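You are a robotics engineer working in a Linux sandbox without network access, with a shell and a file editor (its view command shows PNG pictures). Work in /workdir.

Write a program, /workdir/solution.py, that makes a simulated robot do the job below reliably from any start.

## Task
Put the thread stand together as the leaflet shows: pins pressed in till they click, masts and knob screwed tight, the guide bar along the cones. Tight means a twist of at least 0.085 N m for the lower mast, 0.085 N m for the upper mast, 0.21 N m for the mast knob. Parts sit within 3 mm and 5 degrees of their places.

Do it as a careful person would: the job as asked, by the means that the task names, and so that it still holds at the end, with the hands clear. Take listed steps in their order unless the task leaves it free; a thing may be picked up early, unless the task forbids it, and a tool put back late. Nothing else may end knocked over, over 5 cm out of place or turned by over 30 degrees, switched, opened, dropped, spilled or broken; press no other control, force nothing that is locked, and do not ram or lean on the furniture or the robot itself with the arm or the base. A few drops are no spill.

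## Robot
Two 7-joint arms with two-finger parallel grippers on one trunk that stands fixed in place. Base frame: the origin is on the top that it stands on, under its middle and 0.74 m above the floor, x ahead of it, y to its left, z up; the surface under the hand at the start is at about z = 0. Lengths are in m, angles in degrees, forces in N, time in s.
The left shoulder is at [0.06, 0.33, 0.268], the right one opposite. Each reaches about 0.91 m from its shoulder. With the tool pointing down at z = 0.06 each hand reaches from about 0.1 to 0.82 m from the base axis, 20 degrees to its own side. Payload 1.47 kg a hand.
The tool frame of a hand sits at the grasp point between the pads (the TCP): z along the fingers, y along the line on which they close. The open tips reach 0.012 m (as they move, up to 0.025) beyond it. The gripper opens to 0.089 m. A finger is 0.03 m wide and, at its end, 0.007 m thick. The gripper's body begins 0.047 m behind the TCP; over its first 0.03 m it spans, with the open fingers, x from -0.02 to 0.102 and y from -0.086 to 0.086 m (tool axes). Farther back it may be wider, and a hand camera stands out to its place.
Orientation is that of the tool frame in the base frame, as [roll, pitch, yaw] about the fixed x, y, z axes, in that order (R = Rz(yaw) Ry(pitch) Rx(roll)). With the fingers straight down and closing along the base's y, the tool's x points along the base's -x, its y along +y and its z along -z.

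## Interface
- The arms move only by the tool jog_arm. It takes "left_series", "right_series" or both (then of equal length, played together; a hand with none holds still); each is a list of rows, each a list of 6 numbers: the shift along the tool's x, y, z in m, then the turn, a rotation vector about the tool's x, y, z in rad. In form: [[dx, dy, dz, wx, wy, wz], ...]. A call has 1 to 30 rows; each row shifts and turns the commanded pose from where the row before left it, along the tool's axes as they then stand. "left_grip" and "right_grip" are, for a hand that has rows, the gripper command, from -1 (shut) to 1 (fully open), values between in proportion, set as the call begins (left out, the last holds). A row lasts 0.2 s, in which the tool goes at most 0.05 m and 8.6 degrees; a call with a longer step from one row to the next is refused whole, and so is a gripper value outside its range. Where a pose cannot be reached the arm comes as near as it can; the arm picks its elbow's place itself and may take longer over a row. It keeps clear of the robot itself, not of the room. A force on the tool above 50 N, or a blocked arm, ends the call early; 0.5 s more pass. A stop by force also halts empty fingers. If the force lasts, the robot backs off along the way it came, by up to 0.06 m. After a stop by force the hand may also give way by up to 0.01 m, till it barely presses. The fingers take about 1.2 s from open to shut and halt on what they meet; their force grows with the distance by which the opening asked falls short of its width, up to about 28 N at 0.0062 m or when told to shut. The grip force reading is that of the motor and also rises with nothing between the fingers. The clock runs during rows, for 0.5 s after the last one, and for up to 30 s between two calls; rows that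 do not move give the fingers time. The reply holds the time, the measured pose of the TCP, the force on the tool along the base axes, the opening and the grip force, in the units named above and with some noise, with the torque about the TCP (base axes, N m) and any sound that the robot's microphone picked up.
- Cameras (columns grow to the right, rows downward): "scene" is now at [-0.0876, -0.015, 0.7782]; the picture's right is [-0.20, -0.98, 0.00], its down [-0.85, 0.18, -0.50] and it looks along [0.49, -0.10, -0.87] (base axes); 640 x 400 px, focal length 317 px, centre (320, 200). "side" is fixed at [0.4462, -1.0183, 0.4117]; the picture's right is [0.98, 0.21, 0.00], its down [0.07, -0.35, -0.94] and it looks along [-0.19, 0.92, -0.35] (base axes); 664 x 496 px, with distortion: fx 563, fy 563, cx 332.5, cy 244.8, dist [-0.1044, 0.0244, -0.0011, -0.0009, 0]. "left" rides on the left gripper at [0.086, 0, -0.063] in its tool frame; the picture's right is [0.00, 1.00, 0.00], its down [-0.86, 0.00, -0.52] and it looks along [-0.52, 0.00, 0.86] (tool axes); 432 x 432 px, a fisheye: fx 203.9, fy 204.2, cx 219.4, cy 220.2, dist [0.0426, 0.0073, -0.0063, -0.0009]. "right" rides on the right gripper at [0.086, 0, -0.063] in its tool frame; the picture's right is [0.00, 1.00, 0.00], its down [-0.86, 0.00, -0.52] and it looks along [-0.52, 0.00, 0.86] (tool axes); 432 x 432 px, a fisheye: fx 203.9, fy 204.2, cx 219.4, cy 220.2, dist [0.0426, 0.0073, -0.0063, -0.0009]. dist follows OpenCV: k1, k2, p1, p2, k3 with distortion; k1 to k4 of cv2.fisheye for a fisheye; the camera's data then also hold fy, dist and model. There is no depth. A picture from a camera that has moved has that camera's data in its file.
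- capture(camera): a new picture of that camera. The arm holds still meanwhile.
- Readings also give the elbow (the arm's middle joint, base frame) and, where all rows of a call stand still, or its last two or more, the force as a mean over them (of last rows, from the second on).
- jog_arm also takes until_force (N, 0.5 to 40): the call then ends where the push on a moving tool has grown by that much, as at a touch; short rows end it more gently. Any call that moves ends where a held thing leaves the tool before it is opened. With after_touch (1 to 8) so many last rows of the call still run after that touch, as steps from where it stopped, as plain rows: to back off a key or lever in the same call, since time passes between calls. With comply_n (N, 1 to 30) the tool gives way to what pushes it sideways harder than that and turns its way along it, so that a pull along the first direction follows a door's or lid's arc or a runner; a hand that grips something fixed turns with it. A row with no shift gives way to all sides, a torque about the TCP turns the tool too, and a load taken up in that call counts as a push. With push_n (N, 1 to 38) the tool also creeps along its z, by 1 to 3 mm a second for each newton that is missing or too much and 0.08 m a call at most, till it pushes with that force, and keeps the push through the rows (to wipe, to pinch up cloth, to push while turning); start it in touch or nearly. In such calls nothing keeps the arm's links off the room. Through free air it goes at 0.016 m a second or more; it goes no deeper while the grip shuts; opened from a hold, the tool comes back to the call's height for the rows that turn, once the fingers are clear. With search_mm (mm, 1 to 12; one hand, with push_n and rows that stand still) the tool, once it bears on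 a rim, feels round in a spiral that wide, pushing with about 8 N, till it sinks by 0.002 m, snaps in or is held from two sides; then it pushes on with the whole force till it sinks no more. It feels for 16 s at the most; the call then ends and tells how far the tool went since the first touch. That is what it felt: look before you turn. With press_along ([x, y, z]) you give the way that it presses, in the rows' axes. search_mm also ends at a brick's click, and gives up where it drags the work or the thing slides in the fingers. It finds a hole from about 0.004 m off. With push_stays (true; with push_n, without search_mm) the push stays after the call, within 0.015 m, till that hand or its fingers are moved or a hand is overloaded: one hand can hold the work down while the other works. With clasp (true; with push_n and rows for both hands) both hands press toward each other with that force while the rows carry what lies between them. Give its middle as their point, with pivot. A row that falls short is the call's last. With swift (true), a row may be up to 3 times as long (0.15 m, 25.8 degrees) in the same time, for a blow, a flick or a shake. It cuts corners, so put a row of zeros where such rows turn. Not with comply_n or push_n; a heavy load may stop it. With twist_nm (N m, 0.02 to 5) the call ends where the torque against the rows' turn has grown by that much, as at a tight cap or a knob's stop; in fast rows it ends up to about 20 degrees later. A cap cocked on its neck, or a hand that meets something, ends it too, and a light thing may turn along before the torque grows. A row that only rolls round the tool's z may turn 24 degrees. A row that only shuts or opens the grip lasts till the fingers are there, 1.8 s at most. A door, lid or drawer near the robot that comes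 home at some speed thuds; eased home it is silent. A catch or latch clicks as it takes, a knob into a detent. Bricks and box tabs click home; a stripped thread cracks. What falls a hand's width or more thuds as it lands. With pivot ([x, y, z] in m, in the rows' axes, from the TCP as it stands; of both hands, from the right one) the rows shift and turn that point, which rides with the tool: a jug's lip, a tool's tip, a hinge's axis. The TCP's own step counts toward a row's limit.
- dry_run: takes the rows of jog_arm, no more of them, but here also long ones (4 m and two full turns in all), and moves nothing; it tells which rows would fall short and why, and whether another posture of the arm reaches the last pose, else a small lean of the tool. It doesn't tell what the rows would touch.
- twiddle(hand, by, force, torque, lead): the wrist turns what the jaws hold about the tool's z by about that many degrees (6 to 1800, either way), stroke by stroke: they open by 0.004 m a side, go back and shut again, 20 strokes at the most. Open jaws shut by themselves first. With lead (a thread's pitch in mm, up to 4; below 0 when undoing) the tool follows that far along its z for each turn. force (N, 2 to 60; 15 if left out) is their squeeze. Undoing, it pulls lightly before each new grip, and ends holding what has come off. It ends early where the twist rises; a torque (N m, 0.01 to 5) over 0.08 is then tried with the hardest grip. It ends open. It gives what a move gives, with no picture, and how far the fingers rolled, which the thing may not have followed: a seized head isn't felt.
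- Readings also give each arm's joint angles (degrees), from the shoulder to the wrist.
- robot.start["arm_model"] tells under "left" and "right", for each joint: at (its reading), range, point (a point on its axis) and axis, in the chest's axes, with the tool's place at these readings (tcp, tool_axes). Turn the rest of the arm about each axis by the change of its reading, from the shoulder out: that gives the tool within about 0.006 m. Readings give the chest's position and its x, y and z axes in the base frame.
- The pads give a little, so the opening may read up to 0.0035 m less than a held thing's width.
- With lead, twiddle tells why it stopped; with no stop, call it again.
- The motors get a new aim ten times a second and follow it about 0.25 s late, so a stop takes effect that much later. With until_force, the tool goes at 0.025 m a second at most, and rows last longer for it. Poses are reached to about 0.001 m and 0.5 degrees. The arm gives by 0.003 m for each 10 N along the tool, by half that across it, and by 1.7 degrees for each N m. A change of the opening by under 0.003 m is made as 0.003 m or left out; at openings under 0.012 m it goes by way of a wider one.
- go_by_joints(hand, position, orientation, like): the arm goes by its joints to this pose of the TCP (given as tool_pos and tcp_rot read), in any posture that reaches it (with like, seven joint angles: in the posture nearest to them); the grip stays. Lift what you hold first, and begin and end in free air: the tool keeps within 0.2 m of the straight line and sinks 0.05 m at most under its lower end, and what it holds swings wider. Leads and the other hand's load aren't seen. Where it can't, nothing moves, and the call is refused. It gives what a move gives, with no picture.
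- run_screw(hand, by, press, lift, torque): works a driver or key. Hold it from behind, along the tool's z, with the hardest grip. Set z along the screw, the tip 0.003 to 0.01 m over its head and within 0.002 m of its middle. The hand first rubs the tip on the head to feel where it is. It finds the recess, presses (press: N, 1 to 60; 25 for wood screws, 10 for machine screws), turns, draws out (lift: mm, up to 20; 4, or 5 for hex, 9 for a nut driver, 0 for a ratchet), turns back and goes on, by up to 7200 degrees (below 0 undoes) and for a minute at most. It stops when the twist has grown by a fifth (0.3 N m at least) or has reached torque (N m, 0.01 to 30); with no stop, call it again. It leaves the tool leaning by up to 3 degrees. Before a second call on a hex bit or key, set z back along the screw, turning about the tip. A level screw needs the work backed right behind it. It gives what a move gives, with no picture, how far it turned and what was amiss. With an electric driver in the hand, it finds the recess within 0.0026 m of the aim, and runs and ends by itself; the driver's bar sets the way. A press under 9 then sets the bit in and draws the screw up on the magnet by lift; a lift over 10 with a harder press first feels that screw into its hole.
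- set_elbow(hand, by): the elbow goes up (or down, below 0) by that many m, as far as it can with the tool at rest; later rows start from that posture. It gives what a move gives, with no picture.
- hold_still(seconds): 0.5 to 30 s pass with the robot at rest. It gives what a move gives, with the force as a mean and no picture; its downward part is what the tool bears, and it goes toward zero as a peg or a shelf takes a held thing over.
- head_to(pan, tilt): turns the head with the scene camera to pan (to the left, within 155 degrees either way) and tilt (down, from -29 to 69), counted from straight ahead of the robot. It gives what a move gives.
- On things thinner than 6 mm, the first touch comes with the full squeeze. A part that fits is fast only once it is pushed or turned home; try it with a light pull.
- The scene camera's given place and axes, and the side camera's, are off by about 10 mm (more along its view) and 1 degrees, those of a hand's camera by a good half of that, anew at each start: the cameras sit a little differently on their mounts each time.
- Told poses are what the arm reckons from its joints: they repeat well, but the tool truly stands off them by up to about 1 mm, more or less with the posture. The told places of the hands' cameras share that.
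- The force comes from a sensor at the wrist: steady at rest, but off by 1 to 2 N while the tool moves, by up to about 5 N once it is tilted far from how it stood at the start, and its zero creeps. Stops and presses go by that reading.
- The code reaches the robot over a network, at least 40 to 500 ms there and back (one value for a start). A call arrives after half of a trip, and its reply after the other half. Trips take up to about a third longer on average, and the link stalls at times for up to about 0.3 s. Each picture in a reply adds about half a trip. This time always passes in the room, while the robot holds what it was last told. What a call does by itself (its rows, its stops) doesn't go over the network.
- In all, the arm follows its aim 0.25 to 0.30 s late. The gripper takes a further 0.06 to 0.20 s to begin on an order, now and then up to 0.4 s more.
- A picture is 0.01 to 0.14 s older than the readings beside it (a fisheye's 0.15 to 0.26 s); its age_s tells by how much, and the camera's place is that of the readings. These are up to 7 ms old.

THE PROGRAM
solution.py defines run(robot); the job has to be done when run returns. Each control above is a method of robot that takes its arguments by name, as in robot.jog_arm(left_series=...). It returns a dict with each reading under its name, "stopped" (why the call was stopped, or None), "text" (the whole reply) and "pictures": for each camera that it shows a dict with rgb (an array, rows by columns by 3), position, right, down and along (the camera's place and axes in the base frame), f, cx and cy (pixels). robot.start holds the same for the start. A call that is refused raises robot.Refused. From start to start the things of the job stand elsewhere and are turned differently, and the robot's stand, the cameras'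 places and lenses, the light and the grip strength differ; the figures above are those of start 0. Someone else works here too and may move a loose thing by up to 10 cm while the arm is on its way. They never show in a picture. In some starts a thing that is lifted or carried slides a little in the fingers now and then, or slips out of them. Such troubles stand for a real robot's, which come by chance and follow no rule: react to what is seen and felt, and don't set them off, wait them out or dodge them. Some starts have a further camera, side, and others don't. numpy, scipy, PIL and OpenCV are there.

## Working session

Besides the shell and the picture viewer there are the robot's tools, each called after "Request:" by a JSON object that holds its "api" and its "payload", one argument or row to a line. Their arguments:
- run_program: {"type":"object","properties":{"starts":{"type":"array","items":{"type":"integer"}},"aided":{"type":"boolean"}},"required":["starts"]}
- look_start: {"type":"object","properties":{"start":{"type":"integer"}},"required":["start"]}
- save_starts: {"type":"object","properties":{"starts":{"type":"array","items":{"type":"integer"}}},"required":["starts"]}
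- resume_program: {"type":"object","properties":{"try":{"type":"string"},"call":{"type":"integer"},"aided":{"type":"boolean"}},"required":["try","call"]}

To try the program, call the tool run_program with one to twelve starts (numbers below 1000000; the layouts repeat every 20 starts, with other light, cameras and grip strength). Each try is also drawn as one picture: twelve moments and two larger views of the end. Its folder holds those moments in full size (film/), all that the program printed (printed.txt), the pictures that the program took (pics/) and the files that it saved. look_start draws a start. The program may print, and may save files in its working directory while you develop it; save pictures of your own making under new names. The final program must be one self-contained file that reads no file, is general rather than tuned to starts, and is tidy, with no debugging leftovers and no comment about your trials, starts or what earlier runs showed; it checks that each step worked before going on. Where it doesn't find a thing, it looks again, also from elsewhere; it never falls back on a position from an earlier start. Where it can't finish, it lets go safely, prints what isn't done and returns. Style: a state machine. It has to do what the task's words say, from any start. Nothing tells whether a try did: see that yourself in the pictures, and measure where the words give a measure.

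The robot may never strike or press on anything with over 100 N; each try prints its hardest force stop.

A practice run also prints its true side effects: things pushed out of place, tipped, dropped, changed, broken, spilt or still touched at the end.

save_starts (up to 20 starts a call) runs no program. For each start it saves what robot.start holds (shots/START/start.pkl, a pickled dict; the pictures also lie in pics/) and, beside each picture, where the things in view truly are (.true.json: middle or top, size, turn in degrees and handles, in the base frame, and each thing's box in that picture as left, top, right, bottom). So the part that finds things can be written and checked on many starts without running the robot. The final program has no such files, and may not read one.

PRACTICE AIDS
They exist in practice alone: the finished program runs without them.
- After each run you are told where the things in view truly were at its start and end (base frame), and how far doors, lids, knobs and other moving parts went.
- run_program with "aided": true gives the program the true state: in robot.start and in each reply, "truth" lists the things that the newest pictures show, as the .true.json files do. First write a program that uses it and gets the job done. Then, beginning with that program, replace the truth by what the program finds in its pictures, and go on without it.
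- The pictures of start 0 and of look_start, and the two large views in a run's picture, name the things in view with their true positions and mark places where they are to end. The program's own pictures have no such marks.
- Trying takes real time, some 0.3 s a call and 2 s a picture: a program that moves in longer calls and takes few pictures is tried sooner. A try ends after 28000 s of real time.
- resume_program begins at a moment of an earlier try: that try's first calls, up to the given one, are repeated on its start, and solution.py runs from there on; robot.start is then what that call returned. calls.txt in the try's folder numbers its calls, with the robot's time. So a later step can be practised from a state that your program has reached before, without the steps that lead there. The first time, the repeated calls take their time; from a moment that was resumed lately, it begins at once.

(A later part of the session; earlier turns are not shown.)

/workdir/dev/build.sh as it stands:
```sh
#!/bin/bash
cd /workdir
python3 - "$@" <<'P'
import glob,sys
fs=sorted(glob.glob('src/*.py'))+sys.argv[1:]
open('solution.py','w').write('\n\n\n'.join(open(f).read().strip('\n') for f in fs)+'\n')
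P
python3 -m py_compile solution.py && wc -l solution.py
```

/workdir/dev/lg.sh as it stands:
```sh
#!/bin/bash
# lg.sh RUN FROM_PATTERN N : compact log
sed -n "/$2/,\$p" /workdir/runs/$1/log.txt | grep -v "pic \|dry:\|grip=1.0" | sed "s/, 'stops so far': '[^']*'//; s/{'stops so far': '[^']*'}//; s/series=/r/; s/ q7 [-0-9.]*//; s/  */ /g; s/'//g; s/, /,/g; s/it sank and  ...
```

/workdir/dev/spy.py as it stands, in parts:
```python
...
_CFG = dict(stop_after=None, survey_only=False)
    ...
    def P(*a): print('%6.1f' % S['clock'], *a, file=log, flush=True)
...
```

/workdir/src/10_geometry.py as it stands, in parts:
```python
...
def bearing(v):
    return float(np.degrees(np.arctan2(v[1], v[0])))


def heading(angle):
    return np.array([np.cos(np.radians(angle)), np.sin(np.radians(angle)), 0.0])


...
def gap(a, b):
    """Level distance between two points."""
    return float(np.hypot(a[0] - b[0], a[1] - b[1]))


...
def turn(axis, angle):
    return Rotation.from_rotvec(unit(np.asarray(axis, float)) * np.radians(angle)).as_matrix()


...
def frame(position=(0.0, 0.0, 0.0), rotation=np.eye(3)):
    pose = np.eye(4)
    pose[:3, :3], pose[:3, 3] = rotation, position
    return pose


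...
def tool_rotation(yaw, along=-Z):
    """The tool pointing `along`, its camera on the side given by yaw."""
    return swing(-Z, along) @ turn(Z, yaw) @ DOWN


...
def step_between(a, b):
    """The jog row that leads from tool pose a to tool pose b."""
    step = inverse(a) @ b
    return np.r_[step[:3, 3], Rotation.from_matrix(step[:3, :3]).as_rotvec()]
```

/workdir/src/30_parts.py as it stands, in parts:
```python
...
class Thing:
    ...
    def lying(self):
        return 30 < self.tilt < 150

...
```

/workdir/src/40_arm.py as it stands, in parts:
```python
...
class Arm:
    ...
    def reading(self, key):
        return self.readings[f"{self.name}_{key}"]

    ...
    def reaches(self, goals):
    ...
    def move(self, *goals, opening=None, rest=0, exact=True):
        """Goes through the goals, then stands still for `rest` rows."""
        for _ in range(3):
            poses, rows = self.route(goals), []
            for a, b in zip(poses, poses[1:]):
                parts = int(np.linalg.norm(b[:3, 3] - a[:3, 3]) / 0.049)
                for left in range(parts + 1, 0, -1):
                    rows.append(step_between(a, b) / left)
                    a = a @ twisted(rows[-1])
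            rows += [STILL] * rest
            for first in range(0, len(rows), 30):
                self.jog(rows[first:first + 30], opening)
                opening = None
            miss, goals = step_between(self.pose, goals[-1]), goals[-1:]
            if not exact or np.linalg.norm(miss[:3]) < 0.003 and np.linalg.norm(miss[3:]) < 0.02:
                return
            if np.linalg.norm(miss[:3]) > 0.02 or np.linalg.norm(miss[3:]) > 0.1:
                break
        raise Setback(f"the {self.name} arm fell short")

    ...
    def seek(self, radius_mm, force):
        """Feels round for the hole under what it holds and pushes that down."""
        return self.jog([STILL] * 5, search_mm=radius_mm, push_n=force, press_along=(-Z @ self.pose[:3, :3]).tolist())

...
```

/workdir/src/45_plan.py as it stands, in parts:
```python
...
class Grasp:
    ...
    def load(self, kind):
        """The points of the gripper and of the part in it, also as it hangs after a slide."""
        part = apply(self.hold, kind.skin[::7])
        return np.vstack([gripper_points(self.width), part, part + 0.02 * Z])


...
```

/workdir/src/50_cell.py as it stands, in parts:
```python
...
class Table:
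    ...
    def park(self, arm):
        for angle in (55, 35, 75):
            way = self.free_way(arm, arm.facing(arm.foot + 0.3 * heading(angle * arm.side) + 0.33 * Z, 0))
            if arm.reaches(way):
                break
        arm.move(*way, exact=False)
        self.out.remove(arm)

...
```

```bash
cd /workdir; dev/lg.sh 015_start19 "NEXT middle pin" 70 200
```

```text
 270.3 NEXT middle pin call 85
 270.3 PLAN right pin call 85
 270.3 plan left lean 0 slant 0 roll -9->-4 w 8.0 cost 0.00 cpu 0.4
 270.3 PICK right pin call 85
 276.3 jog l r17 grip=-0.42 -> [245.1,260.3,148.9] F [0.1,-0.7,0.1] w 0.0257 
 276.3 fit: pin 0.75 at [245.5,261.1,52.5] tilt 0 ERR [-1.5,1.1,-0.5] truetilt 0 moved [-1.0,0.5,0.0]
 276.3 fit: pin 0.74 at [245.6,261.1,52.5] tilt 0 ERR [-1.4,1.1,-0.5] truetilt 0 moved [-0.8,0.4,0.0]
 283.1 jog l force=6.0 r19 -> [246.2,261.0,54.1] F [0.5,-0.5,0.3] w 0.0257 
 284.9 jog l r1 grip=-1.0 -> [246.1,260.9,54.0] F [0.5,-0.3,0.5] w 0.0081 
 286.1 CARRY right pin call 91
 291.4 fit: pin 0.23 at [211.0,-178.6,66.7] tilt 0 ERR [-1.0,1.4,-34.3] truetilt 0 moved [-0.1,0.1,-0.3]
 291.4 FIT right pin call 93
 295.7 jog l force=2.0 r12 -> [210.7,-178.0,64.1] F [0.1,0.0,0.9] w 0.0081 {stopped: row 12 (left): touch} foot 20.0
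 302.6 jog l mm=4 n=15 along=3 r5 -> [210.3,-175.9,56.9] F [0.3,-0.6,1.1] w 0.0081 {stopped: row 5 (left): sank,the left too: [-0.0007,0.0032,-0.007]} foot 12.8
 302.6 FASTEN right pin call 95
 307.8 jog l force=38 r30 -> [210.8,-178.7,52.9] F [1.7,-3.7,-1.0] w 0.0081 {stopped: row 21 (left): touch} foot 8.8
 307.8 SETBACK the pin did not click
 307.8 RECOVER right pin call 96
 309.1 LOCATE right pin call 97
 325.6 base [225.7,-87.2] 102.55
 325.6 CARRY right pin call 103
 332.6 fit: pin 0.20 at [210.6,-178.2,68.3] tilt 1 ERR [-0.4,0.8,-37.7] truetilt 3 moved [0.0,-0.2,-0.1]
 332.6 FIT right pin call 105
 336.7 jog l force=2.0 r12 -> [209.8,-178.7,60.9] F [0.1,-0.3,0.4] w 0.0081 foot 16.8
 350.4 jog l mm=4 n=15 along=3 r5 -> [210.9,-179.8,53.2] F [0.3,0.1,0.9] w 0.0081 {stopped: row 5 (left): sank,the left too: [0.0004,-0.0008,-0.0034]} foot 9.1
 350.4 FASTEN right pin call 107
 354.5 jog l force=38 r30 -> [210.8,-180.0,53.0] F [0.3,0.0,0.6] w 0.0081 {stopped: row 16 (left): touch} foot 8.9
 354.5 SETBACK the pin did not click
 354.5 RECOVER right pin call 108
 355.8 CARRY right pin call 109
 358.6 fit: pin 0.21 at [209.5,-178.0,65.5] tilt 1 ERR [-0.5,-0.0,-41.5] truetilt 2 moved [0.2,-0.6,-1.0]
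 358.6 FIT right pin call 111
 362.7 jog l force=2.0 r12 -> [210.1,-179.2,61.1] F [0.5,-0.5,0.0] w 0.0081 foot 17.0
 374.8 jog l mm=4 n=15 along=3 r5 -> [211.0,-179.4,53.0] F [0.0,0.0,0.6] w 0.0081 {stopped: row 5 (left): sank,the left too: [0.0007,-0.0005,-0.0035]} foot 8.9
 374.8 FASTEN right pin call 113
 379.0 jog l force=38 r30 -> [211.0,-180.1,52.6] F [0.1,-0.2,0.6] w 0.0081 {stopped: row 16 (left): touch} foot 8.5
 379.0 SETBACK the pin did not click
 379.0 RECOVER right pin call 114
 380.3 SET_DOWN right pin call 115
 385.3 fit: pin 0.25 at [244.1,261.5,58.7] tilt 1 ERR [-1.9,0.5,-37.3] truetilt 2 moved [-0.4,0.3,1.2]
 388.6 jog l force=3.0 r12 -> [245.6,260.6,61.8] F [0.1,-0.6,0.9] w 0.0081 {stopped: row 9 (left): touch} foot 17.7
 390.2 jog l r1 grip=-0.42 -> [245.5,260.6,61.7] F [0.1,-0.6,0.6] w 0.0257 foot 17.6
 392.2 FIND right pin call 120
 409.2 found pin 0.72 at [309.8,250.0,11.0] tilt 100 ERR [0.8,1.0,-0.0] truetilt 100
 409.2 PLAN right pin call 126
 409.2 plan left lean 62 slant 38 roll 26->-53 w 8.0 cost 4.25 cpu 0.4
 409.2 PICK right pin call 126
 422.4 jog l r17 grip=-0.42 -> [346.2,256.1,65.7] F [0.2,-0.4,1.0] w 0.0259 
 422.4 fit: pin 0.66 at [302.8,248.8,11.0] tilt 100 ERR [-6.2,-0.2,-0.0] truetilt 100 moved [-7.0,-1.2,0.0]
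 426.8 jog l force=6.0 r8 -> [319.2,250.9,30.1] F [0.1,-0.4,0.7] w 0.0259 
 428.6 jog l r1 grip=-1.0 -> [319.2,251.0,30.0] F [0.0,-0.5,0.8] w 0.0081 
 429.7 CARRY right pin call 132
 436.3 fit: pin 0.00 at [207.6,-178.3,99.1] tilt 1 ERR [0.6,-0.3,-0.9] truetilt 0 moved [0.2,0.5,-0.6]
 436.3 FIT right pin call 134
 440.6 jog l force=2.0 r12 -> [221.5,-160.6,67.4] F [0.4,-0.7,0.4] w 0.0081 {stopped: row 12 (left): touch} foot 18.9
 458.2 jog l mm=4 n=15 along=3 r5 -> [222.1,-163.6,59.7] F [2.1,4.2,5.9] w 0.0081 {the left too: [0.0,-0.0031,-0.0057]} foot 12.4
 460.2 jog l r1 grip=-0.42 -> [222.1,-163.7,59.7] F [0.9,-1.5,0.5] w 0.0257 foot 12.4
 461.9 PLAN right pin call 138
 461.9 plan left lean 0 slant 0 roll -19->-19 w 8.0 cost 0.00 cpu 0.1
 461.9 PICK right pin call 138
 467.2 jog l r15 grip=-0.42 -> [210.4,-178.2,157.9] F [0.1,-0.6,1.1] w 0.0257 
 467.2 fit: pin 0.48 at [208.6,-179.2,60.5] tilt 0 ERR [0.6,1.8,5.5] truetilt 4 moved [-1.4,-1.4,-0.0]
 473.7 jog l force=6.0 r18 -> [208.8,-179.1,62.1] F [-0.4,-0.7,1.1] w 0.0257 
 475.5 jog l r1 grip=-1.0 -> [209.2,-178.8,61.9] F [1.3,-0.4,1.2] w 0.0081 
 475.5 FASTEN right pin call 143
 481.6 jog l force=38 r30 -> [209.4,-182.4,52.2] F [1.4,0.9,1.4] w 0.0081 {stopped: row 26 (left): touch} foot 8.1
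 481.6 SETBACK the pin did not click
 481.6 RECOVER right pin call 144
 482.9 LOCATE right pin call 145
 500.2 base [225.4,-87.2] 102.56
```

```bash
cd /workdir && dev/lg.sh 015_start13 "NEXT" 30 200
```

```text
 94.9 NEXT call 43
 94.9 PLAN left pin call 43
 94.9 plan left lean 0 slant 0 roll 8->5 w 8.0 cost 0.00 cpu 0.4
 94.9 PICK left pin call 43
 129.1 jog l r12 grip=-0.42 -> [360.4,107.3,147.9] F [0.0,-0.4,-0.3] w 0.0264 
 129.1 fit: pin 0.86 at [355.6,106.2,50.5] tilt 0 ERR [-1.4,0.2,-2.5] truetilt 0 moved [-3.9,-0.8,0.0]
 129.1 fit: pin 0.87 at [356.7,105.6,52.5] tilt 0 ERR [-0.3,-0.4,-0.5] truetilt 0 moved [-2.0,-0.6,0.0]
 135.1 jog l force=6.0 r19 -> [356.2,105.6,53.2] F [0.2,-0.3,0.2] w 0.0264 
 136.6 jog l r1 grip=-1.0 -> [356.2,105.6,53.2] F [0.2,-0.1,0.0] w 0.008 
 137.4 CARRY left pin call 49
 140.8 fit: pin 0.20 at [228.6,-17.5,67.2] tilt 0 ERR [-0.4,0.5,-35.8] truetilt 0 moved [0.1,0.0,0.4]
 140.8 FIT left pin call 51
 144.3 jog l force=2.0 r13 -> [229.1,-15.4,62.1] F [0.0,-0.4,-0.4] w 0.008 {stopped: row 13 (left): touch} foot 18.9
 154.7 jog l mm=4 n=15 along=3 r5 -> [230.5,-16.0,55.9] F [-0.6,-0.3,0.6] w 0.008 {stopped: row 5 (left): sank,the left too: [0.0012,-0.0003,-0.0039]} foot 12.7
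 154.7 FASTEN left pin call 53
 158.6 jog l force=38 r30 -> [230.8,-17.4,48.6] F [0.2,-0.1,0.3] w 0.008 {stopped: row 17 (left): the force on the tool passed its limit at 50 N (the readings are from after,heard: snap} foot 5.4
 158.6 SETBACK stopped in row 17 (left hand): the force on the tool passed its limit at 50 N (the readings are from after the stop); the commanded pose is now the measured one
 158.6 RECOVER left pin call 54
 159.4 jog l r1 -> [230.6,-17.4,78.7] F [0.4,-0.3,-0.2] w 0.008 {heard: pop} foot 35.5
 159.4 LOCATE left pin call 55
 172.8 base [264.8,-99.6] 92.05
 172.8 CARRY left pin call 61
 179.0 fit: pin 0.19 at [226.0,-15.5,65.1] tilt 0 ERR [-0.0,-0.5,-40.9] truetilt 2 moved [0.1,-0.2,-0.2]
 179.0 FIT left pin call 63
 182.8 jog l force=2.0 r13 -> [226.9,-15.2,60.1] F [0.1,-0.1,0.4] w 0.008 {stopped: row 13 (left): touch} foot 16.9
 186.3 jog l mm=4 n=15 along=3 r5 -> [228.4,-16.7,52.8] F [0.6,-0.3,0.5] w 0.008 {stopped: row 5 (left): sank,the left too: [0.0018,-0.0009,-0.0072]} foot 9.6
 186.3 FASTEN left pin call 65
 189.1 jog l force=38 r30 -> [228.9,-17.1,51.5] F [0.3,0.7,-0.1] w 0.008 {stopped: row 11 (left): touch} foot 8.3
 189.1 CHECK left pin call 66
 190.3 jog l r1 grip=-0.42 -> [228.8,-16.9,51.4] F [-0.3,0.1,0.1] w 0.0256 foot 8.2
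```

```bash
cd /workdir && for r in 015_start0 015_start6 015_start10 015_start16 015_start19 014_start5 014_start10 014_start13 014_start16; do echo == $r; grep -h "mm=\|force=38\|force=2.0" runs/$r/log.txt | head -11 | sed "s/series=/r/; s/ q7 [-0-9.]*//; s/  */ /g; s/'//g; s/, /,/g; s/it sank and bears again,or is held from two sides/sank/; s/along=3//; s/ w 0.008[0-9]*//; s/stopped: //; s/the left too: //; s/ (left)//; s/ (right)//;s/the force on the tool passed its/LIM/; s/(the readings are from after//" | cut -c1-150; done
```

```text
== 015_start0
 163.0 jog l force=2.0 r12 -> [227.7,8.9,61.2] F [0.1,0.7,0.6] w 0.0079 {row 12: touch} foot 18.1
 173.6 jog l mm=4 n=15  r5 -> [226.2,8.2,51.5] F [0.9,-1.2,-1.3] w 0.0079 {row 5: sank,[-0.0016,-0.0006,-0.0077],heard: snap} foot 8.4
 176.6 jog l force=38 r30 -> [227.7,7.5,48.4] F [2.4,-0.5,-0.9] w 0.0079 {row 11: touch} foot 5.3
 200.7 jog l force=2.0 r12 -> [217.9,-76.4,63.8] F [-0.7,0.2,0.5] w 0.0079 {row 12: touch} foot 19.1
 203.6 jog l mm=4 n=15  r5 -> [217.2,-75.3,57.8] F [-0.4,-0.1,1.0] w 0.0079 {row 5: sank,[-0.0007,0.0012,-0.0059]} foot 13.1
 208.5 jog l force=38 r30 -> [218.1,-75.6,48.4] F [1.6,-0.2,0.1] w 0.0079 {row 20: touch,heard: snap} foot 3.7
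 234.1 jog l force=2.0 r12 -> [208.9,-162.3,64.1] F [0.1,-1.0,0.7] w 0.0079 {row 12: touch} foot 20.0
 238.7 jog l mm=4 n=15  r5 -> [208.8,-161.4,57.5] F [0.1,-1.4,0.3] w 0.0079 {row 5: sank,[0.0001,0.0014,-0.0067]} foot 13.4
 243.4 jog l force=38 r30 -> [210.4,-162.3,52.3] F [1.1,-2.8,-0.9] w 0.0079 {row 20: touch} foot 8.2
 270.2 jog l force=2.0 r12 -> [208.8,-161.1,60.5] F [-0.1,-0.6,-0.4] w 0.0079 foot 16.4
 273.6 jog l mm=4 n=15  r5 -> [210.5,-162.1,53.8] F [-0.5,-0.8,0.2] w 0.0079 {row 5: sank,[0.0015,-0.0003,-0.0065]} foot 9.7
== 015_start6
 149.2 jog l force=2.0 r12 -> [229.0,-68.3,63.1] F [0.0,-0.1,0.3] {row 12: touch} foot 19.9
 155.4 jog l mm=4 n=15  r5 -> [226.7,-66.7,55.5] F [0.2,-0.1,0.6] {row 5: sank,[-0.0024,0.0018,-0.0078]} foot 12.3
 160.2 jog l force=38 r30 -> [227.6,-67.9,47.6] F [2.0,-0.6,-0.2] {row 20: touch,heard: snap} foot 4.4
 182.5 jog l force=2.0 r12 -> [226.0,-153.9,63.9] F [0.0,0.1,0.3] {row 12: touch} foot 19.7
 189.6 jog l mm=4 n=15  r5 -> [225.9,-150.8,56.5] F [-0.5,0.0,0.6] {row 5: sank,[-0.0002,0.0036,-0.0072]} foot 12.3
 194.8 jog l force=38 r30 -> [224.5,-153.1,48.3] F [-0.8,-2.1,-0.1] {row 23: touch,heard: snap} foot 4.1
 218.7 jog l force=2.0 r13 -> [224.0,-238.6,64.7] F [-0.1,0.1,0.4] {row 13: touch} foot 19.8
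 223.3 jog l mm=4 n=15  r5 -> [222.4,-236.6,57.5] F [0.1,-0.1,0.8] {row 5: sank,[-0.0017,0.0025,-0.0069]} foot 12.6
 228.8 jog l force=38 r30 -> [221.5,-239.1,48.0] F [0.5,-0.3,0.8] {row 24: LIM limit at 50 N ,heard: snap} foot 3.1
 389.6 jog r force=38 r30 -> [226.8,-281.5,55.1] F [-0.9,-1.8,1.6] {row 18: touch} foot 11.2
 465.7 jog l force=2.0 r12 -> [231.8,-323.4,82.5] F [0.0,0.9,0.8] {row 6: touch} foot 38.9
== 015_start10
 165.8 jog l force=2.0 r12 -> [235.3,72.7,63.2] F [-0.1,0.1,0.7] {row 12: touch} foot 20.1
 170.3 jog l mm=4 n=15  r5 -> [235.1,75.0,54.6] F [-0.3,-0.7,0.8] {row 5: sank,[-0.0003,0.0023,-0.0084]} foot 11.5
 174.7 jog l force=38 r30 -> [234.9,74.0,48.0] F [-0.6,-2.5,0.0] {row 18: touch,heard: snap} foot 4.9
 199.2 jog l force=2.0 r12 -> [236.6,-12.2,61.8] F [0.1,0.4,0.0] {row 12: touch} foot 19.2
 202.0 jog l mm=4 n=15  r5 -> [236.7,-11.9,55.6] F [0.1,0.6,0.4] {row 5: sank,[0.0001,0.0004,-0.0059]} foot 13.0
 206.9 jog l force=38 r30 -> [237.3,-13.2,48.2] F [0.1,-2.1,-0.4] {row 20: touch,heard: snap} foot 5.6
 234.1 jog l force=2.0 r12 -> [239.5,-97.1,62.2] F [-0.1,0.4,0.3] {row 12: touch} foot 18.7
 236.9 jog l mm=4 n=15  r5 -> [239.6,-96.9,55.8] F [0.5,0.1,0.7] {row 5: sank,[0.0001,0.0003,-0.0063]} foot 12.3
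 241.9 jog l force=38 r30 -> [240.5,-97.1,47.9] F [0.1,0.5,0.7] {row 21: touch,heard: snap} foot 4.4
 388.7 jog l mm=5 n=9  r5 -> [314.7,-91.2,55.8] F [-3.1,2.2,10.6] w 0.0388 {[0.0004,0.0009,-0.0054]} foot 20.1
 431.1 jog l mm=5 n=9  r5 -> [316.9,-7.4,102.6] F [-9.0,-8.9,10.3] w 0.016 {[-0.0001,0.0016,-0.0003]} foot 25.0
== 015_start16
 162.1 jog l force=2.0 r12 -> [243.1,224.0,62.2] F [0.0,-0.4,-0.2] {row 12: touch} foot 18.3
 172.1 jog l mm=4 n=15  r5 -> [244.6,224.7,56.4] F [-0.3,0.1,0.6] {row 5: sank,[0.0011,0.001,-0.0034]} foot 12.5
 176.3 jog l force=38 r30 -> [244.7,224.3,48.8] F [-0.3,0.0,0.2] {row 17: touch,heard: snap} foot 4.9
 201.9 jog l force=2.0 r12 -> [225.5,141.6,62.0] F [0.6,0.2,-0.6] {row 12: touch} foot 17.9
 209.5 jog l mm=4 n=15  r5 -> [227.5,142.8,55.6] F [-0.5,0.4,0.5] {row 5: sank,[0.0016,0.0014,-0.0042]} foot 11.5
 213.9 jog l force=38 r30 -> [226.8,141.9,48.3] F [-0.9,0.4,0.7] {row 17: touch,heard: snap} foot 4.2
 238.9 jog l force=2.0 r13 -> [206.8,58.3,72.6] F [0.0,0.1,-0.2] {row 8: touch} foot 29.3
 256.4 jog l mm=4 n=15  r5 -> [205.9,56.2,65.3] F [14.7,5.7,4.4] {[-0.001,-0.0018,-0.0048]} foot 22.0
 261.9 jog l force=38 r30 -> [204.8,51.9,49.0] F [0.1,-0.4,-7.7] {row 24: touch,heard: snap} foot 5.7
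 452.8 jog l mm=5 n=9  r5 -> [282.3,45.8,56.8] F [0.1,-0.2,0.4] w 0.0381 {row 5: sank,[0.001,0.0009,-0.0031]} foot 19.9
 494.5 jog l mm=5 n=9  r5 -> [303.0,125.2,103.1] F [5.0,-1.0,3.3] w 0.016 {[-0.0004,0.0011,-0.0003]} foot 23.5
== 015_start19
 197.5 jog l force=2.0 r14 -> [173.2,-13.0,77.6] F [0.0,-0.1,0.2] {row 8: touch} foot 33.2
 200.5 jog l mm=4 n=15  r5 -> [173.3,-13.1,69.4] F [0.0,0.0,1.2] {row 5: sank,[0.0,-0.0004,-0.0073]} foot 25.0
 207.5 jog l force=38 r30 -> [171.7,-14.8,47.8] F [-0.9,-2.3,-0.1] {row 30: touch,heard: snap} foot 3.4
 257.0 jog l force=2.0 r12 -> [191.7,-95.9,64.7] F [0.2,-0.3,0.8] {row 12: touch} foot 21.0
 261.5 jog l mm=4 n=15  r5 -> [192.3,-94.0,56.3] F [0.5,-1.1,1.0] {row 5: sank,[0.0005,0.0025,-0.0082]} foot 12.6
 266.7 jog l force=38 r30 -> [191.6,-94.9,47.8] F [-0.4,-2.7,-0.1] {row 22: touch,heard: snap} foot 4.1
 295.7 jog l force=2.0 r12 -> [210.7,-178.0,64.1] F [0.1,0.0,0.9] {row 12: touch} foot 20.0
 302.6 jog l mm=4 n=15  r5 -> [210.3,-175.9,56.9] F [0.3,-0.6,1.1] {row 5: sank,[-0.0007,0.0032,-0.007]} foot 12.8
 307.8 jog l force=38 r30 -> [210.8,-178.7,52.9] F [1.7,-3.7,-1.0] {row 21: touch} foot 8.8
 336.7 jog l force=2.0 r12 -> [209.8,-178.7,60.9] F [0.1,-0.3,0.4] foot 16.8
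 350.4 jog l mm=4 n=15  r5 -> [210.9,-179.8,53.2] F [0.3,0.1,0.9] {row 5: sank,[0.0004,-0.0008,-0.0034]} foot 9.1
== 014_start5
 145.3 jog l force=2.0 r12 -> [253.9,-46.0,64.3] F [-0.6,-0.1,0.4] {row 12: touch} foot 20.1
 152.5 jog l mm=5 n=38  r5 -> [253.1,-44.1,48.0] F [-0.7,0.2,0.4] {row 5: sank,[-0.001,0.0022,-0.0163],heard: snap} foot 3.8
 178.5 jog l force=2.0 r13 -> [257.7,-131.0,64.3] F [-0.3,0.3,0.4] {row 13: touch} foot 20.1
 185.7 jog l mm=5 n=38  r5 -> [256.1,-129.8,48.3] F [-0.8,0.3,0.5] {row 5: sank,[-0.0014,0.0013,-0.0162],heard: snap} foot 4.1
 210.2 jog l force=2.0 r12 -> [263.3,-215.4,63.7] F [-0.5,0.2,0.4] {row 12: touch} foot 19.7
 217.6 jog l mm=5 n=38  r5 -> [261.9,-214.4,47.9] F [-0.4,0.3,0.3] {row 5: sank,[-0.0015,0.0014,-0.0158],heard: snap} foot 3.9
== 014_start10
 167.3 jog l force=2.0 r12 -> [235.0,71.7,63.4] F [0.1,0.2,0.5] {row 12: touch} foot 20.1
 172.6 jog l mm=5 n=38  r5 -> [234.7,73.1,47.9] F [0.0,-0.4,0.8] {row 5: sank,[-0.0005,0.0013,-0.0156],heard: snap} foot 4.6
 200.0 jog l force=2.0 r12 -> [236.7,-11.9,62.8] F [-0.6,0.6,0.1] {row 12: touch} foot 18.5
 206.5 jog l mm=5 n=38  r5 -> [236.7,-11.6,47.7] F [-0.4,0.6,0.3] {row 5: sank,[-0.0002,0.0001,-0.0132],heard: snap} foot 3.4
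 233.1 jog l force=2.0 r13 -> [239.6,-96.2,62.3] F [-0.4,0.4,0.2] {row 13: touch} foot 18.9
 237.1 jog l mm=5 n=38  r5 -> [239.3,-95.9,47.7] F [-0.3,0.3,0.5] {row 5: LIM limit at 50 N  ,[-0.0005,0.0004,-0.0147],heard: snap,stops so far: 1,the
 244.8 jog l force=2.0 r12 -> [238.7,-96.7,60.4] F [0.0,0.2,-0.3] {stops so far: 1,the hardest at 50 N} foot 17.0
 252.5 jog l mm=5 n=38  r5 -> [237.3,-94.9,47.7] F [-0.4,0.2,0.7] {row 5: sank,[-0.002,0.0024,-0.0121],heard: snap,stops so far: 1,the hardest at 50 N
 325.9 jog l mm=5 n=38  r5 -> [237.0,-96.2,49.6] F [0.6,-3.6,-1.2] {row 5: sank,[-0.0009,0.0001,-0.0037],stops so far: 1,the hardest at 50 N} foot 6.4
 383.2 jog l mm=5 n=38  r5 -> [237.2,-94.5,53.6] F [1.3,-0.6,8.2] {[-0.0002,0.0004,-0.0002],stops so far: 1,the hardest at 50 N} foot 10.0
 391.8 jog l force=2.0 r12 -> [239.4,-96.5,65.3] F [0.1,-0.3,0.4] {row 12: touch,stops so far: 1,the hardest at 50 N} foot 21.7
== 014_start13
 153.6 jog l force=2.0 r12 -> [229.4,-17.8,63.4] F [0.3,-0.3,0.1] {row 12: touch} foot 19.8
 162.5 jog l mm=5 n=38  r5 -> [230.5,-14.7,47.7] F [-0.2,-0.3,0.1] {row 5: sank,[0.0011,0.003,-0.0156],heard: snap} foot 4.1
 234.9 jog r mm=5 n=38  r5 -> [229.8,-16.5,47.7] F [-0.8,-0.1,0.5] {row 5: sank,the right to: [-0.0003,-0.0006,-0.0056]} foot 4.5
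 257.6 jog r force=2.0 r12 -> [231.6,-102.3,63.5] F [-0.2,0.0,0.8] {row 12: touch} foot 19.3
 262.4 jog r mm=5 n=38  r5 -> [230.0,-102.2,47.5] F [-0.4,-0.2,0.9] {row 5: sank,the right to: [-0.0018,0.0002,-0.0158],heard: snap} foot 3.3
 286.4 jog r force=2.0 r12 -> [231.6,-186.9,61.5] F [2.0,-1.3,-0.3] {row 12: touch} foot 18.5
 290.8 jog r mm=5 n=38  r5 -> [232.0,-187.1,47.5] F [-0.2,0.3,-0.2] {row 5: LIM limit at 50 N ,the right to: [0.0002,-0.0002,-0.0096],heard: snap,stop
 297.5 jog r force=2.0 r12 -> [231.7,-185.7,60.1] F [-0.2,0.0,-0.3] {stops so far: 1,the hardest at 50 N} foot 17.1
 301.9 jog r mm=5 n=38  r5 -> [231.7,-186.7,47.3] F [-1.0,-0.4,1.3] {row 5: sank,the right to: [0.0002,-0.0003,-0.006],heard: snap,stops so far: 1,the
 516.3 jog l mm=5 n=9  r5 -> [310.6,-177.3,61.9] F [-5.3,3.7,10.0] w 0.0381 {[0.0009,0.0028,-0.0008],stops so far: 1,the hardest at 50 N} foot 25.6
 540.2 jog l mm=5 n=9  r5 -> [310.6,-180.8,60.6] F [3.1,3.8,7.5] w 0.0381 {[0.0012,-0.0005,-0.0013],stops so far: 1,the hardest at 50 N} foot 24.3
== 014_start16
 161.5 jog l force=2.0 r12 -> [245.3,223.4,64.4] F [-0.5,0.0,0.5] {row 12: touch} foot 19.7
 169.8 jog l mm=5 n=38  r5 -> [243.3,224.4,48.2] F [0.0,0.1,0.5] {row 5: sank,[-0.0025,0.0013,-0.0164],heard: snap} foot 3.5
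 195.0 jog l force=2.0 r12 -> [226.7,140.4,63.7] F [0.0,0.1,0.3] {row 12: touch} foot 19.6
 200.3 jog l mm=5 n=38  r5 -> [225.1,141.6,48.3] F [0.6,0.0,0.2] {row 5: sank,[-0.0017,0.0013,-0.0155],heard: snap} foot 4.2
 227.6 jog l force=2.0 r13 -> [206.9,59.0,62.8] F [0.2,-0.3,-0.5] {row 13: touch} foot 18.7
 232.3 jog l mm=5 n=38  r5 -> [207.0,58.3,47.9] F [-0.5,0.2,0.6] {row 5: sank,[0.0,-0.0004,-0.0118],heard: snap} foot 3.8
```

```bash
cd /workdir && dev/lg.sh 015_start0 "NEXT yellow cone" 45 190
```

```text
 665.3 NEXT yellow cone call 208
 665.3 FIND blue cone call 208
 688.5 found blue cone 0.84 at [424.3,-206.6,25.1] tilt 94 ERR [0.3,-0.6,3.1] truetilt 95
 688.5 PLAN blue cone call 213
 703.4 plan right lean 76 slant 35 roll 30->73 w 48.4 cost 4.62 cpu 2.0
 703.4 PICK blue cone call 214
 703.4 REFUSED jog_arm row 5 steps farther than a row can; nothing moved
 703.4 RECOVER blue cone call 214
 706.0 FIND blue cone call 215
 718.1 found blue cone 0.82 at [422.7,-206.8,24.0] tilt 96 ERR [-1.3,-0.8,2.0] truetilt 95
 718.1 PLAN blue cone call 221
 718.1 plan right lean 90 slant 16 roll 35->72 w 49.2 cost 1.97 cpu 1.0
 718.1 PICK blue cone call 221
 729.8 jog r r14 grip=0.51 -> [416.5,-183.5,94.1] F [0.4,-0.1,1.1] w 0.067 
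 729.8 fit: blue cone 0.87 at [423.3,-205.8,24.0] tilt 96 ERR [-0.7,0.2,2.0] truetilt 95 moved [0.6,1.1,0.0]
 729.8 fit: blue cone 0.84 at [423.4,-205.5,24.4] tilt 97 ERR [-0.6,0.5,2.4] truetilt 95 moved [0.3,0.6,-0.0]
 734.9 jog r force=6.0 r12 -> [426.4,-195.3,33.9] F [-0.1,-0.2,1.7] w 0.067 
 737.1 jog r r1 grip=-1.0 -> [426.6,-195.5,33.0] F [0.9,0.1,0.8] w 0.049 
 738.1 CARRY blue cone call 227
 738.1 REFUSED jog_arm row 11 steps farther than a row can; nothing moved
 738.1 RECOVER blue cone call 227
 739.5 LOCATE blue cone call 228
 755.1 base [252.8,-80.3] 83.34
 755.1 CARRY blue cone call 234
 763.8 jog r r30 -> [211.8,-169.7,193.2] F [1.8,-0.5,-0.9] w 0.049 {the right fo: ,hardest pres: 47 N} foot 134.7
 763.8 fit: blue cone 0.88 at [206.9,-160.3,185.0] tilt 1 ERR [0.9,-1.3,1.0] truetilt 0 moved [-0.2,-0.6,0.8]
 763.8 FIT blue cone call 236
 765.6 jog r force=3.0 r14 -> [210.4,-169.9,191.9] F [1.5,-0.7,-0.7] w 0.049 {stopped: row 2 (right): the arm was blocked (forearm on something outside),the right fo: ,hardest pres: 56 N} fo
 765.6 SETBACK stopped in row 2 (right hand): the arm was blocked (forearm on something outside); the commanded pose is now the measured one
 765.6 RECOVER blue cone call 237
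 766.7 jog r r1 -> [210.8,-170.2,221.2] F [1.6,-1.0,-1.2] w 0.049 {the right fo: ,hardest pres: 56 N} foot 163.4
 766.7 SET_DOWN blue cone call 238
 766.7 REFUSED jog_arm row 8 steps farther than a row can; nothing moved
 766.7 RECOVER blue cone call 238
 768.0 jog r r1 -> [209.9,-170.0,251.2] F [1.5,-0.8,-1.2] w 0.049 {hardest pres: 56 N} foot 193.4
 768.0 SET_DOWN blue cone call 239
 768.0 REFUSED jog_arm row 8 steps farther than a row can; nothing moved
 768.0 RECOVER blue cone call 239
 769.4 jog r r1 -> [210.8,-170.3,281.2] F [1.4,-0.5,-1.2] w 0.049 {hardest pres: 56 N} foot 223.4
 769.4 SET_DOWN blue cone call 240
 769.4 REFUSED jog_arm row 8 steps farther than a row can; nothing moved
 769.4 RECOVER blue cone call 240
 770.9 jog r r1 -> [211.1,-170.6,311.8] F [1.5,-0.8,-1.2] w 0.049 {hardest pres: 56 N} foot 254.0
 770.9 SET_DOWN blue cone call 241
 770.9 REFUSED jog_arm row 8 steps farther than a row can; nothing moved
```

```bash
cd /workdir && dev/lg.sh 015_start16 "NEXT guide bar" 80 170
```

```text
 894.5 NEXT guide bar call 250
 894.5 FIND knob call 250
 919.5 found knob 0.78 at [203.9,-186.9,23.4] tilt 83 ERR [-0.1,0.1,4.4] truetilt 0
 919.5 PLAN knob call 258
 919.5 plan right lean 50 slant 33 roll 43->17 w 30.0 cost 4.02 cpu 0.4
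 919.5 PICK knob call 258
 928.5 jog r r25 grip=0.08 -> [203.5,-148.7,81.4] F [1.4,0.8,1.4] w 0.0484 
 928.5 fit: knob 0.28 at [204.1,-185.0,23.4] tilt 83 ERR [0.1,2.0,4.4] truetilt 0 moved [0.2,2.0,-0.0]
 932.6 jog r force=6.0 r9 -> [204.7,-174.8,38.2] F [1.3,0.9,1.6] w 0.0484 
 934.3 jog r r1 grip=-1.0 -> [204.7,-174.7,38.4] F [1.1,1.0,1.7] w 0.0297 
 935.3 CARRY knob call 264
 940.4 fit: knob 0.44 at [303.6,124.0,272.1] tilt 0 ERR [-1.4,-4.0,0.1] truetilt 83 moved [-0.1,-0.4,0.0]
 940.4 FIT knob call 266
 943.8 jog r force=3.0 r13 -> [301.3,109.7,251.9] F [0.4,0.6,0.8] w 0.0297 {stopped: row 10 (right): touch} foot 227.6
 961.2 jog r mm=5 n=9 along=3 r5 -> [306.2,112.8,249.8] F [-0.3,1.9,8.2] w 0.0297 {the right to: [0.0047,0.0026,-0.0016]} foot 225.6
 962.9 jog r force=6.0 r6 -> [306.7,112.6,250.0] F [-0.5,1.9,2.4] w 0.0297 {stopped: row 4 (right): touch} foot 225.7
 962.9 SETBACK the part does not go on
 962.9 RECOVER knob call 269
 963.9 LOCATE knob call 270
 979.0 base [259.0,134.5] 77.39
 979.0 CARRY knob call 276
 986.1 fit: knob 0.53 at [302.8,125.1,275.6] tilt 0 ERR [-1.2,-3.9,2.6] truetilt 74 moved [0.2,0.5,0.1]
 986.1 FIT knob call 278
 989.4 jog r force=3.0 r13 -> [301.9,112.3,250.6] F [0.6,0.2,1.3] w 0.0297 {stopped: row 10 (right): touch} foot 228.3
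1002.8 jog r mm=5 n=9 along=3 r5 -> [311.0,112.7,245.1] F [0.9,0.3,1.3] w 0.0297 {stopped: row 5 (right): sank,the right to: [0.0088,0.0003,-0.0055]} foot 223.0
1004.5 jog r force=6.0 r6 -> [310.7,112.5,245.4] F [1.3,0.5,0.8] w 0.0297 {stopped: row 5 (right): touch} foot 223.2
1004.5 SETBACK the part does not go on
1004.5 RECOVER knob call 281
1005.5 CARRY knob call 282
1007.0 fit: knob 0.55 at [303.4,125.3,272.3] tilt 0 ERR [-1.6,-3.7,0.3] truetilt 68 moved [0.2,0.3,0.1]
1007.0 FIT knob call 284
1010.5 jog r force=3.0 r13 -> [301.1,111.7,250.6] F [0.5,0.8,1.2] w 0.0297 {stopped: row 11 (right): touch} foot 226.4
1025.2 jog r mm=5 n=9 along=3 r5 -> [311.0,109.7,244.5] F [0.8,0.2,1.4] w 0.0297 {stopped: row 5 (right): sank,the right to: [0.0098,-0.0023,-0.0059]} foot 220.5
1026.8 jog r force=6.0 r6 -> [310.6,109.9,244.8] F [2.3,0.4,1.3] w 0.0297 {stopped: row 4 (right): touch} foot 220.7
1028.3 jog r r1 grip=0.08 -> [310.3,110.0,244.5] F [0.6,0.2,0.2] w 0.0479 {heard: thud} foot 220.4
1029.9 PLAN knob call 289
1029.9 plan right lean 0 slant 0 roll 16->16 w 30.0 cost 0.04 cpu 0.1
1029.9 PICK knob call 289
1033.3 jog r r11 grip=0.08 -> [302.6,125.4,292.7] F [1.1,0.6,1.1] w 0.0479 
1033.3 fit: knob 0.10 at [305.1,124.1,229.5] tilt 0 ERR [88.1,503.1,215.5] truetilt 83 moved [2.2,-0.6,-0.0]
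1033.3 SETBACK the part is not where it was
1033.3 RECOVER knob call 291
1035.1 FIND knob call 292
1245.7 found knob 0.56 at [218.3,-380.2,10.7] tilt 176 ERR [1.3,-1.2,-3.3] truetilt 83
1245.7 PLAN knob call 356
1245.7 ASIDE plan right lean 150 slant 26 roll 70->78 w 30.0 cost 4.15 cpu 2.3
1245.7 PICK knob call 356
1253.7 jog r r12 grip=0.08 -> [234.7,-355.4,70.4] F [1.0,1.2,1.0] w 0.0484 
1253.7 fit: knob 0.37 at [214.8,-384.1,10.7] tilt 176 ERR [-2.2,-5.1,-3.3] truetilt 83 moved [-3.5,-4.0,0.0]
1257.8 jog r force=6.0 r8 -> [224.3,-372.0,30.6] F [1.4,0.7,1.1] w 0.0484 
1259.4 jog r r1 grip=-1.0 -> [224.3,-371.8,30.5] F [1.2,1.1,1.0] w 0.0213 
1260.8 jog r r1 grip=0.08 -> [224.3,-371.9,30.5] F [1.1,1.1,1.0] w 0.0484 
1262.5 SETBACK the fingers did not close on the part
1262.5 RECOVER knob call 363
1263.7 FIND knob call 364
1277.2 found knob 0.58 at [222.3,-377.8,15.3] tilt 86 ERR [0.3,0.2,1.3] truetilt 83
1277.2 PLAN knob call 370
1282.9 plan left lean 76 slant 18 roll 44->81 w 30.0 cost 5.35 cpu 1.0
1282.9 PICK knob call 371
1290.9 jog l r30 grip=0.08 -> [215.0,-351.8,106.9] F [-0.1,0.0,1.0] w 0.0484 
1292.3 fit: knob 0.41 at [222.8,-377.8,15.3] tilt 86 ERR [0.8,0.2,1.3] truetilt 83 moved [0.5,-0.0,-0.0]
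1296.6 jog l force=6.0 r9 -> [214.0,-365.5,34.7] F [0.0,0.4,0.7] w 0.0484 
1298.2 jog l r1 grip=-1.0 -> [214.0,-365.5,34.5] F [-0.2,0.4,1.0] w 0.0297 
1299.4 CARRY knob call 378
1304.5 fit: knob 0.81 at [301.0,123.9,274.4] tilt 0 ERR [0.0,-1.1,1.4] truetilt 4 moved [-0.6,-0.4,-0.1]
1304.5 FIT knob call 380
1308.2 jog l force=3.0 r14 -> [316.7,138.4,248.4] F [0.4,-0.8,1.2] w 0.0297 {stopped: row 12 (left): touch} foot 222.5
1326.0 jog l mm=5 n=9 along=3 r5 -> [317.2,137.3,246.2] F [1.9,-3.6,3.2] w 0.0291 {the left too: [0.0004,-0.0007,-0.0002]} foot 220.3
1327.3 jog l force=6.0 r3 -> [317.1,137.5,246.3] F [0.8,-1.3,0.9] w 0.0291 {stopped: row 2 (left): touch} foot 220.4
1328.7 jog l r1 grip=0.08 -> [316.1,137.4,246.3] F [0.2,0.2,0.7] w 0.0484 foot 220.4
1330.4 PLAN knob call 385
1330.4 plan left lean 0 slant 0 roll -62->-62 w 30.0 cost 0.04 cpu 0.1
1330.4 PICK knob call 385
1336.8 jog l r26 grip=0.08 -> [303.0,124.0,292.9] F [0.2,0.2,0.8] w 0.0484 
1336.8 fit: knob 0.69 at [304.1,124.8,229.5] tilt 0 ERR [2.1,0.8,-0.5] truetilt 0 moved [1.2,0.1,-0.0]
1341.0 jog l force=6.0 r9 -> [304.1,125.2,246.0] F [0.1,0.3,1.0] w 0.0484 
1342.6 jog l r1 grip=-1.0 -> [304.0,125.2,246.4] F [-1.7,0.6,1.7] w 0.0297 
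1342.6 FASTEN knob call 390
1410.5 twi l by=1800 force=25 torque=0.27 lead=1 -> [301.7,123.7,244.1] F [0.1,0.2,0.6] w 0.044 {fingers roll: 1070.0,strokes: 7} 
1475.2 twi l by=1800 force=25 torque=0.27 lead=1 -> [302.2,123.9,242.9] F [0.1,0.2,0.5] w 0.044 {fingers roll: 900.0,strokes: 6} 
```

View /workdir/runs/015_start0/film.png

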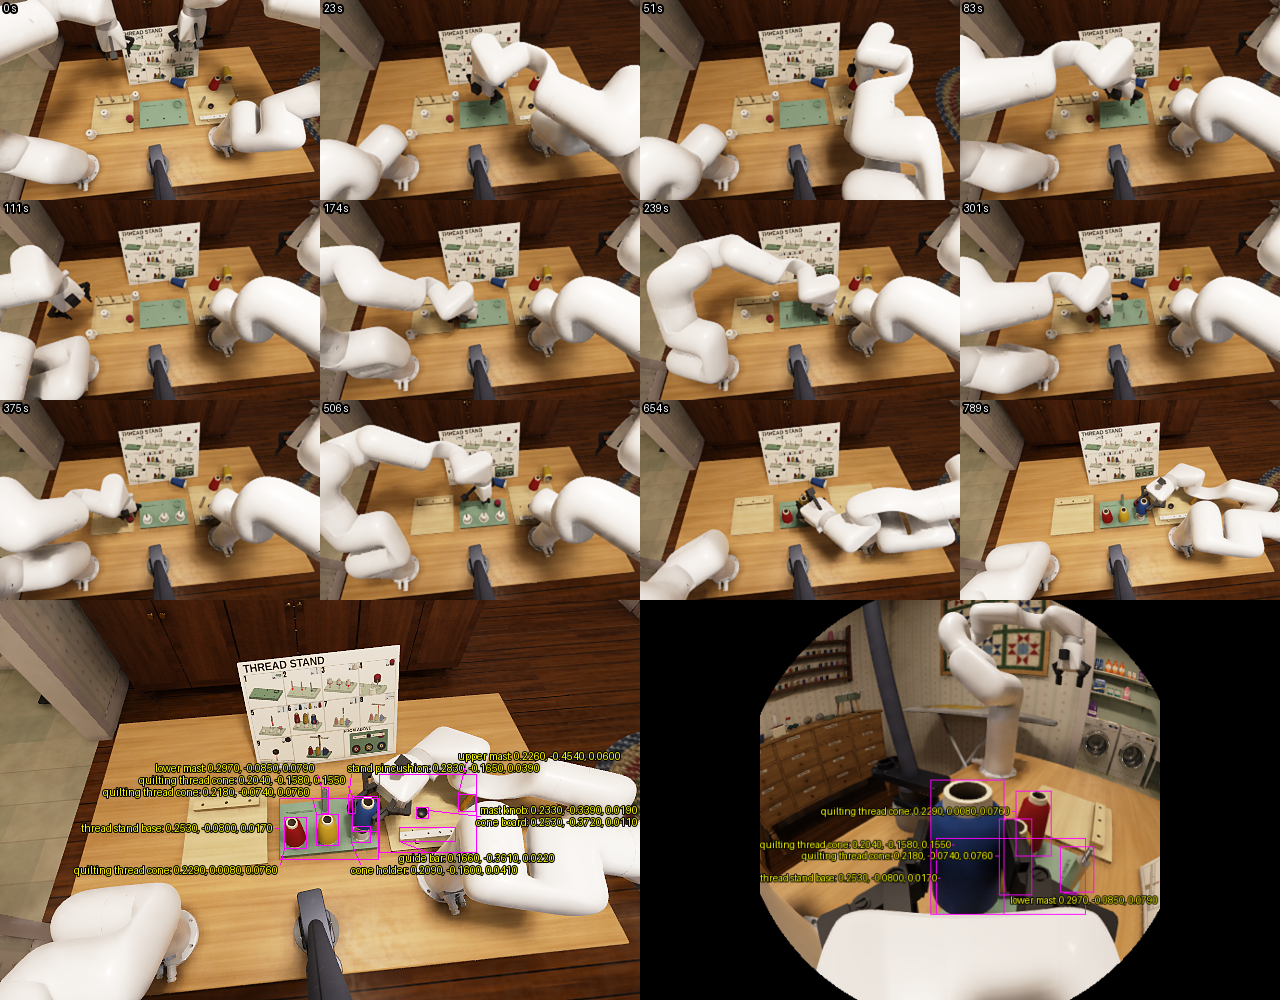

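```bash
cd /workdir && ls runs/015_start0 runs/015_start0/film | head -30; grep -n "hardest pres" runs/015_start0/log.txt | head -3 | cut -c1-400; sed -n 232,238p runs/015_start0/calls.txt | cut -c1-300; python3 - <<'P'
import pickle,numpy as np
np.set_printoptions(precision=4,suppress=True)
s=pickle.load(open('shots/0/start.pkl','rb'))
m=s['arm_model']['right']
for k,v in m.items(): print(k,np.array(v).tolist())
P
```

```text
runs/015_start0:
calls.txt
film
film.png
log.txt
pics
printed.txt
rec.pkl
solution.py

runs/015_start0/film:
00_0s.png
01_23s.png
02_51s.png
03_83s.png
04_111s.png
05_174s.png
06_239s.png
07_301s.png
08_375s.png
09_506s.png
10_654s.png
11_789s.png
350: 763.8     jog r series=30 -> [211.8, -169.7, 193.2] F [1.8, -0.5, -0.9] w 0.049 q7 -89.9 {'the right fo': '', 'hardest pres': '47 N'} foot 134.7
354: 765.6     jog r force=3.0 series=14 -> [210.4, -169.9, 191.9] F [1.5, -0.7, -0.7] w 0.049 q7 -90.1 {'stopped': 'row 2 (right): the arm was blocked (forearm on something outside)', 'the right fo': '', 'hardest pres': '56 N'} foot 134.1
357: 766.7     jog r series=1 -> [210.8, -170.2, 221.2] F [1.6, -1.0, -1.2] w 0.049 q7 -86.5 {'the right fo': '', 'hardest pres': '56 N'} foot 163.4
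232 603.9 s dry_run
233 608.4 s jog_arm
234 608.7 s capture
235 613.7 s dry_run
236 619.1 s jog_arm
237 619.4 s capture
238 620.9 s jog_arm
at [64.7, -29.8, -37.26, 124.66, -17.66, 80.35, -145.54]
range [[-175.0, 175.0], [-116.0, 118.0], [-175.0, 175.0], [-3.0, 181.0], [-175.0, 175.0], [-95.0, 178.0], [-175.0, 175.0]]
point [[0.06, -0.33, 0.0], [0.06, -0.33, 0.0], [-0.0022, -0.4616, 0.2543], [0.042, -0.4424, 0.2751], [0.3443, -0.2644, 0.2902], [0.3443, -0.2644, 0.2902], [0.4069, -0.2214, 0.1932]]
axis [[0.0, 0.0, 1.0], [-0.9041, 0.4273, 0.0], [-0.2123, -0.4493, 0.8678], [-0.4951, 0.8151, 0.3009], [0.8138, 0.5563, -0.1681], [-0.5641, 0.8257, 0.0019], [-0.0015, 0.0013, -1.0]]
slides [False, False, False, False, False, False, False]
tcp [0.4067, -0.2212, 0.0434]
tool_axes [[-1.0, 0.0022, 0.0015], [0.0022, 1.0, 0.0013], [-0.0015, 0.0013, -1.0]]
```

```bash
cd /workdir
python3 - <<'P'
s=open('src/40_arm.py').read()
s=s.replace('''                parts = int(np.linalg.norm(b[:3, 3] - a[:3, 3]) / 0.049)
''','''                whole = step_between(a, b)
                parts = int(max(np.linalg.norm(whole[:3]) / 0.048, np.linalg.norm(whole[3:]) / 0.145))
''')
open('src/40_arm.py','w').write(s)
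P
cat > dev/cfg.py <<'E'
def _script(job, P):
    import pickle
    t = job.table; data = []; rng = np.random.default_rng(int(abs(job.robot.start['left_tool_pos'][0]) * 1e4))
    for arm in t.arms[::-1]: t.park(arm)
    for arm in t.arms:
        jog = arm.jog
        def spy(rows, opening=None, arm=arm, jog=jog, **o):
            q0, p0 = arm.reading('joint angles'), arm.pose
            r = jog(rows, opening, **o); data.append(dict(arm=arm.name, q0=q0, p0=p0, rows=np.array(rows), q1=arm.reading('joint angles'), p1=arm.pose, elbow=arm.reading('elbow')))
            return r
        arm.jog = spy
        n = 0
        for _ in range(60):
            p = np.array([rng.uniform(.15, .42), arm.side * rng.uniform(-.1, .5), rng.uniform(.33, .36)])
            if gap(p, arm.foot) < .2: continue
            along = turn(heading(rng.uniform(0, 360)), rng.choice([0, 0, 30, 50, 70])) @ -Z
            goal = frame(p, tool_rotation(bearing(p - arm.foot) + rng.uniform(-110, 110), along))
            if not arm.reaches([goal]): continue
            try: arm.move(goal, exact=False)
            except Setback as e: P('setback', e)
            n += 1
            if n % 7 == 0:
                q0, p0 = arm.reading('joint angles'), arm.pose
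                r = job.robot.set_elbow(hand=arm.name, by=0.3); arm.readings.update(r); P('elbow', q0, arm.reading('joint angles'), r['text'][-200:])
                data.append(dict(arm=arm.name, q0=q0, p0=p0, rows=None, q1=arm.reading('joint angles'), p1=arm.pose, elbow=arm.reading('elbow')))
            if n >= 14: break
        t.out = [arm]; t.park(arm); arm.jog = jog
    pickle.dump((data, job.robot.start['arm_model'], job.robot.start['chest position'], job.robot.start['chest axes']), open('ik.pkl', 'wb'))
_CFG.update(script=_script)
E
dev/build.sh dev/spy.py; python3 -c "
import pickle;s=pickle.load(open('/workdir/shots/0/start.pkl','rb'));print(list(s))"
```

```text
1746 solution.py
['stopped', 'text', 'clock', 'left_tool_pos', 'left_tcp_rot', 'left_force', 'left_moment', 'left_grip_width', 'left_finger_force', 'left_joint angles', 'left_elbow', 'right_tool_pos', 'right_tcp_rot', 'right_force', 'right_moment', 'right_grip_width', 'right_finger_force', 'right_joint angles', 'right_elbow', 'chest position', 'chest axes', 'head pan, tilt', 'pictures', 'arm_model']
```

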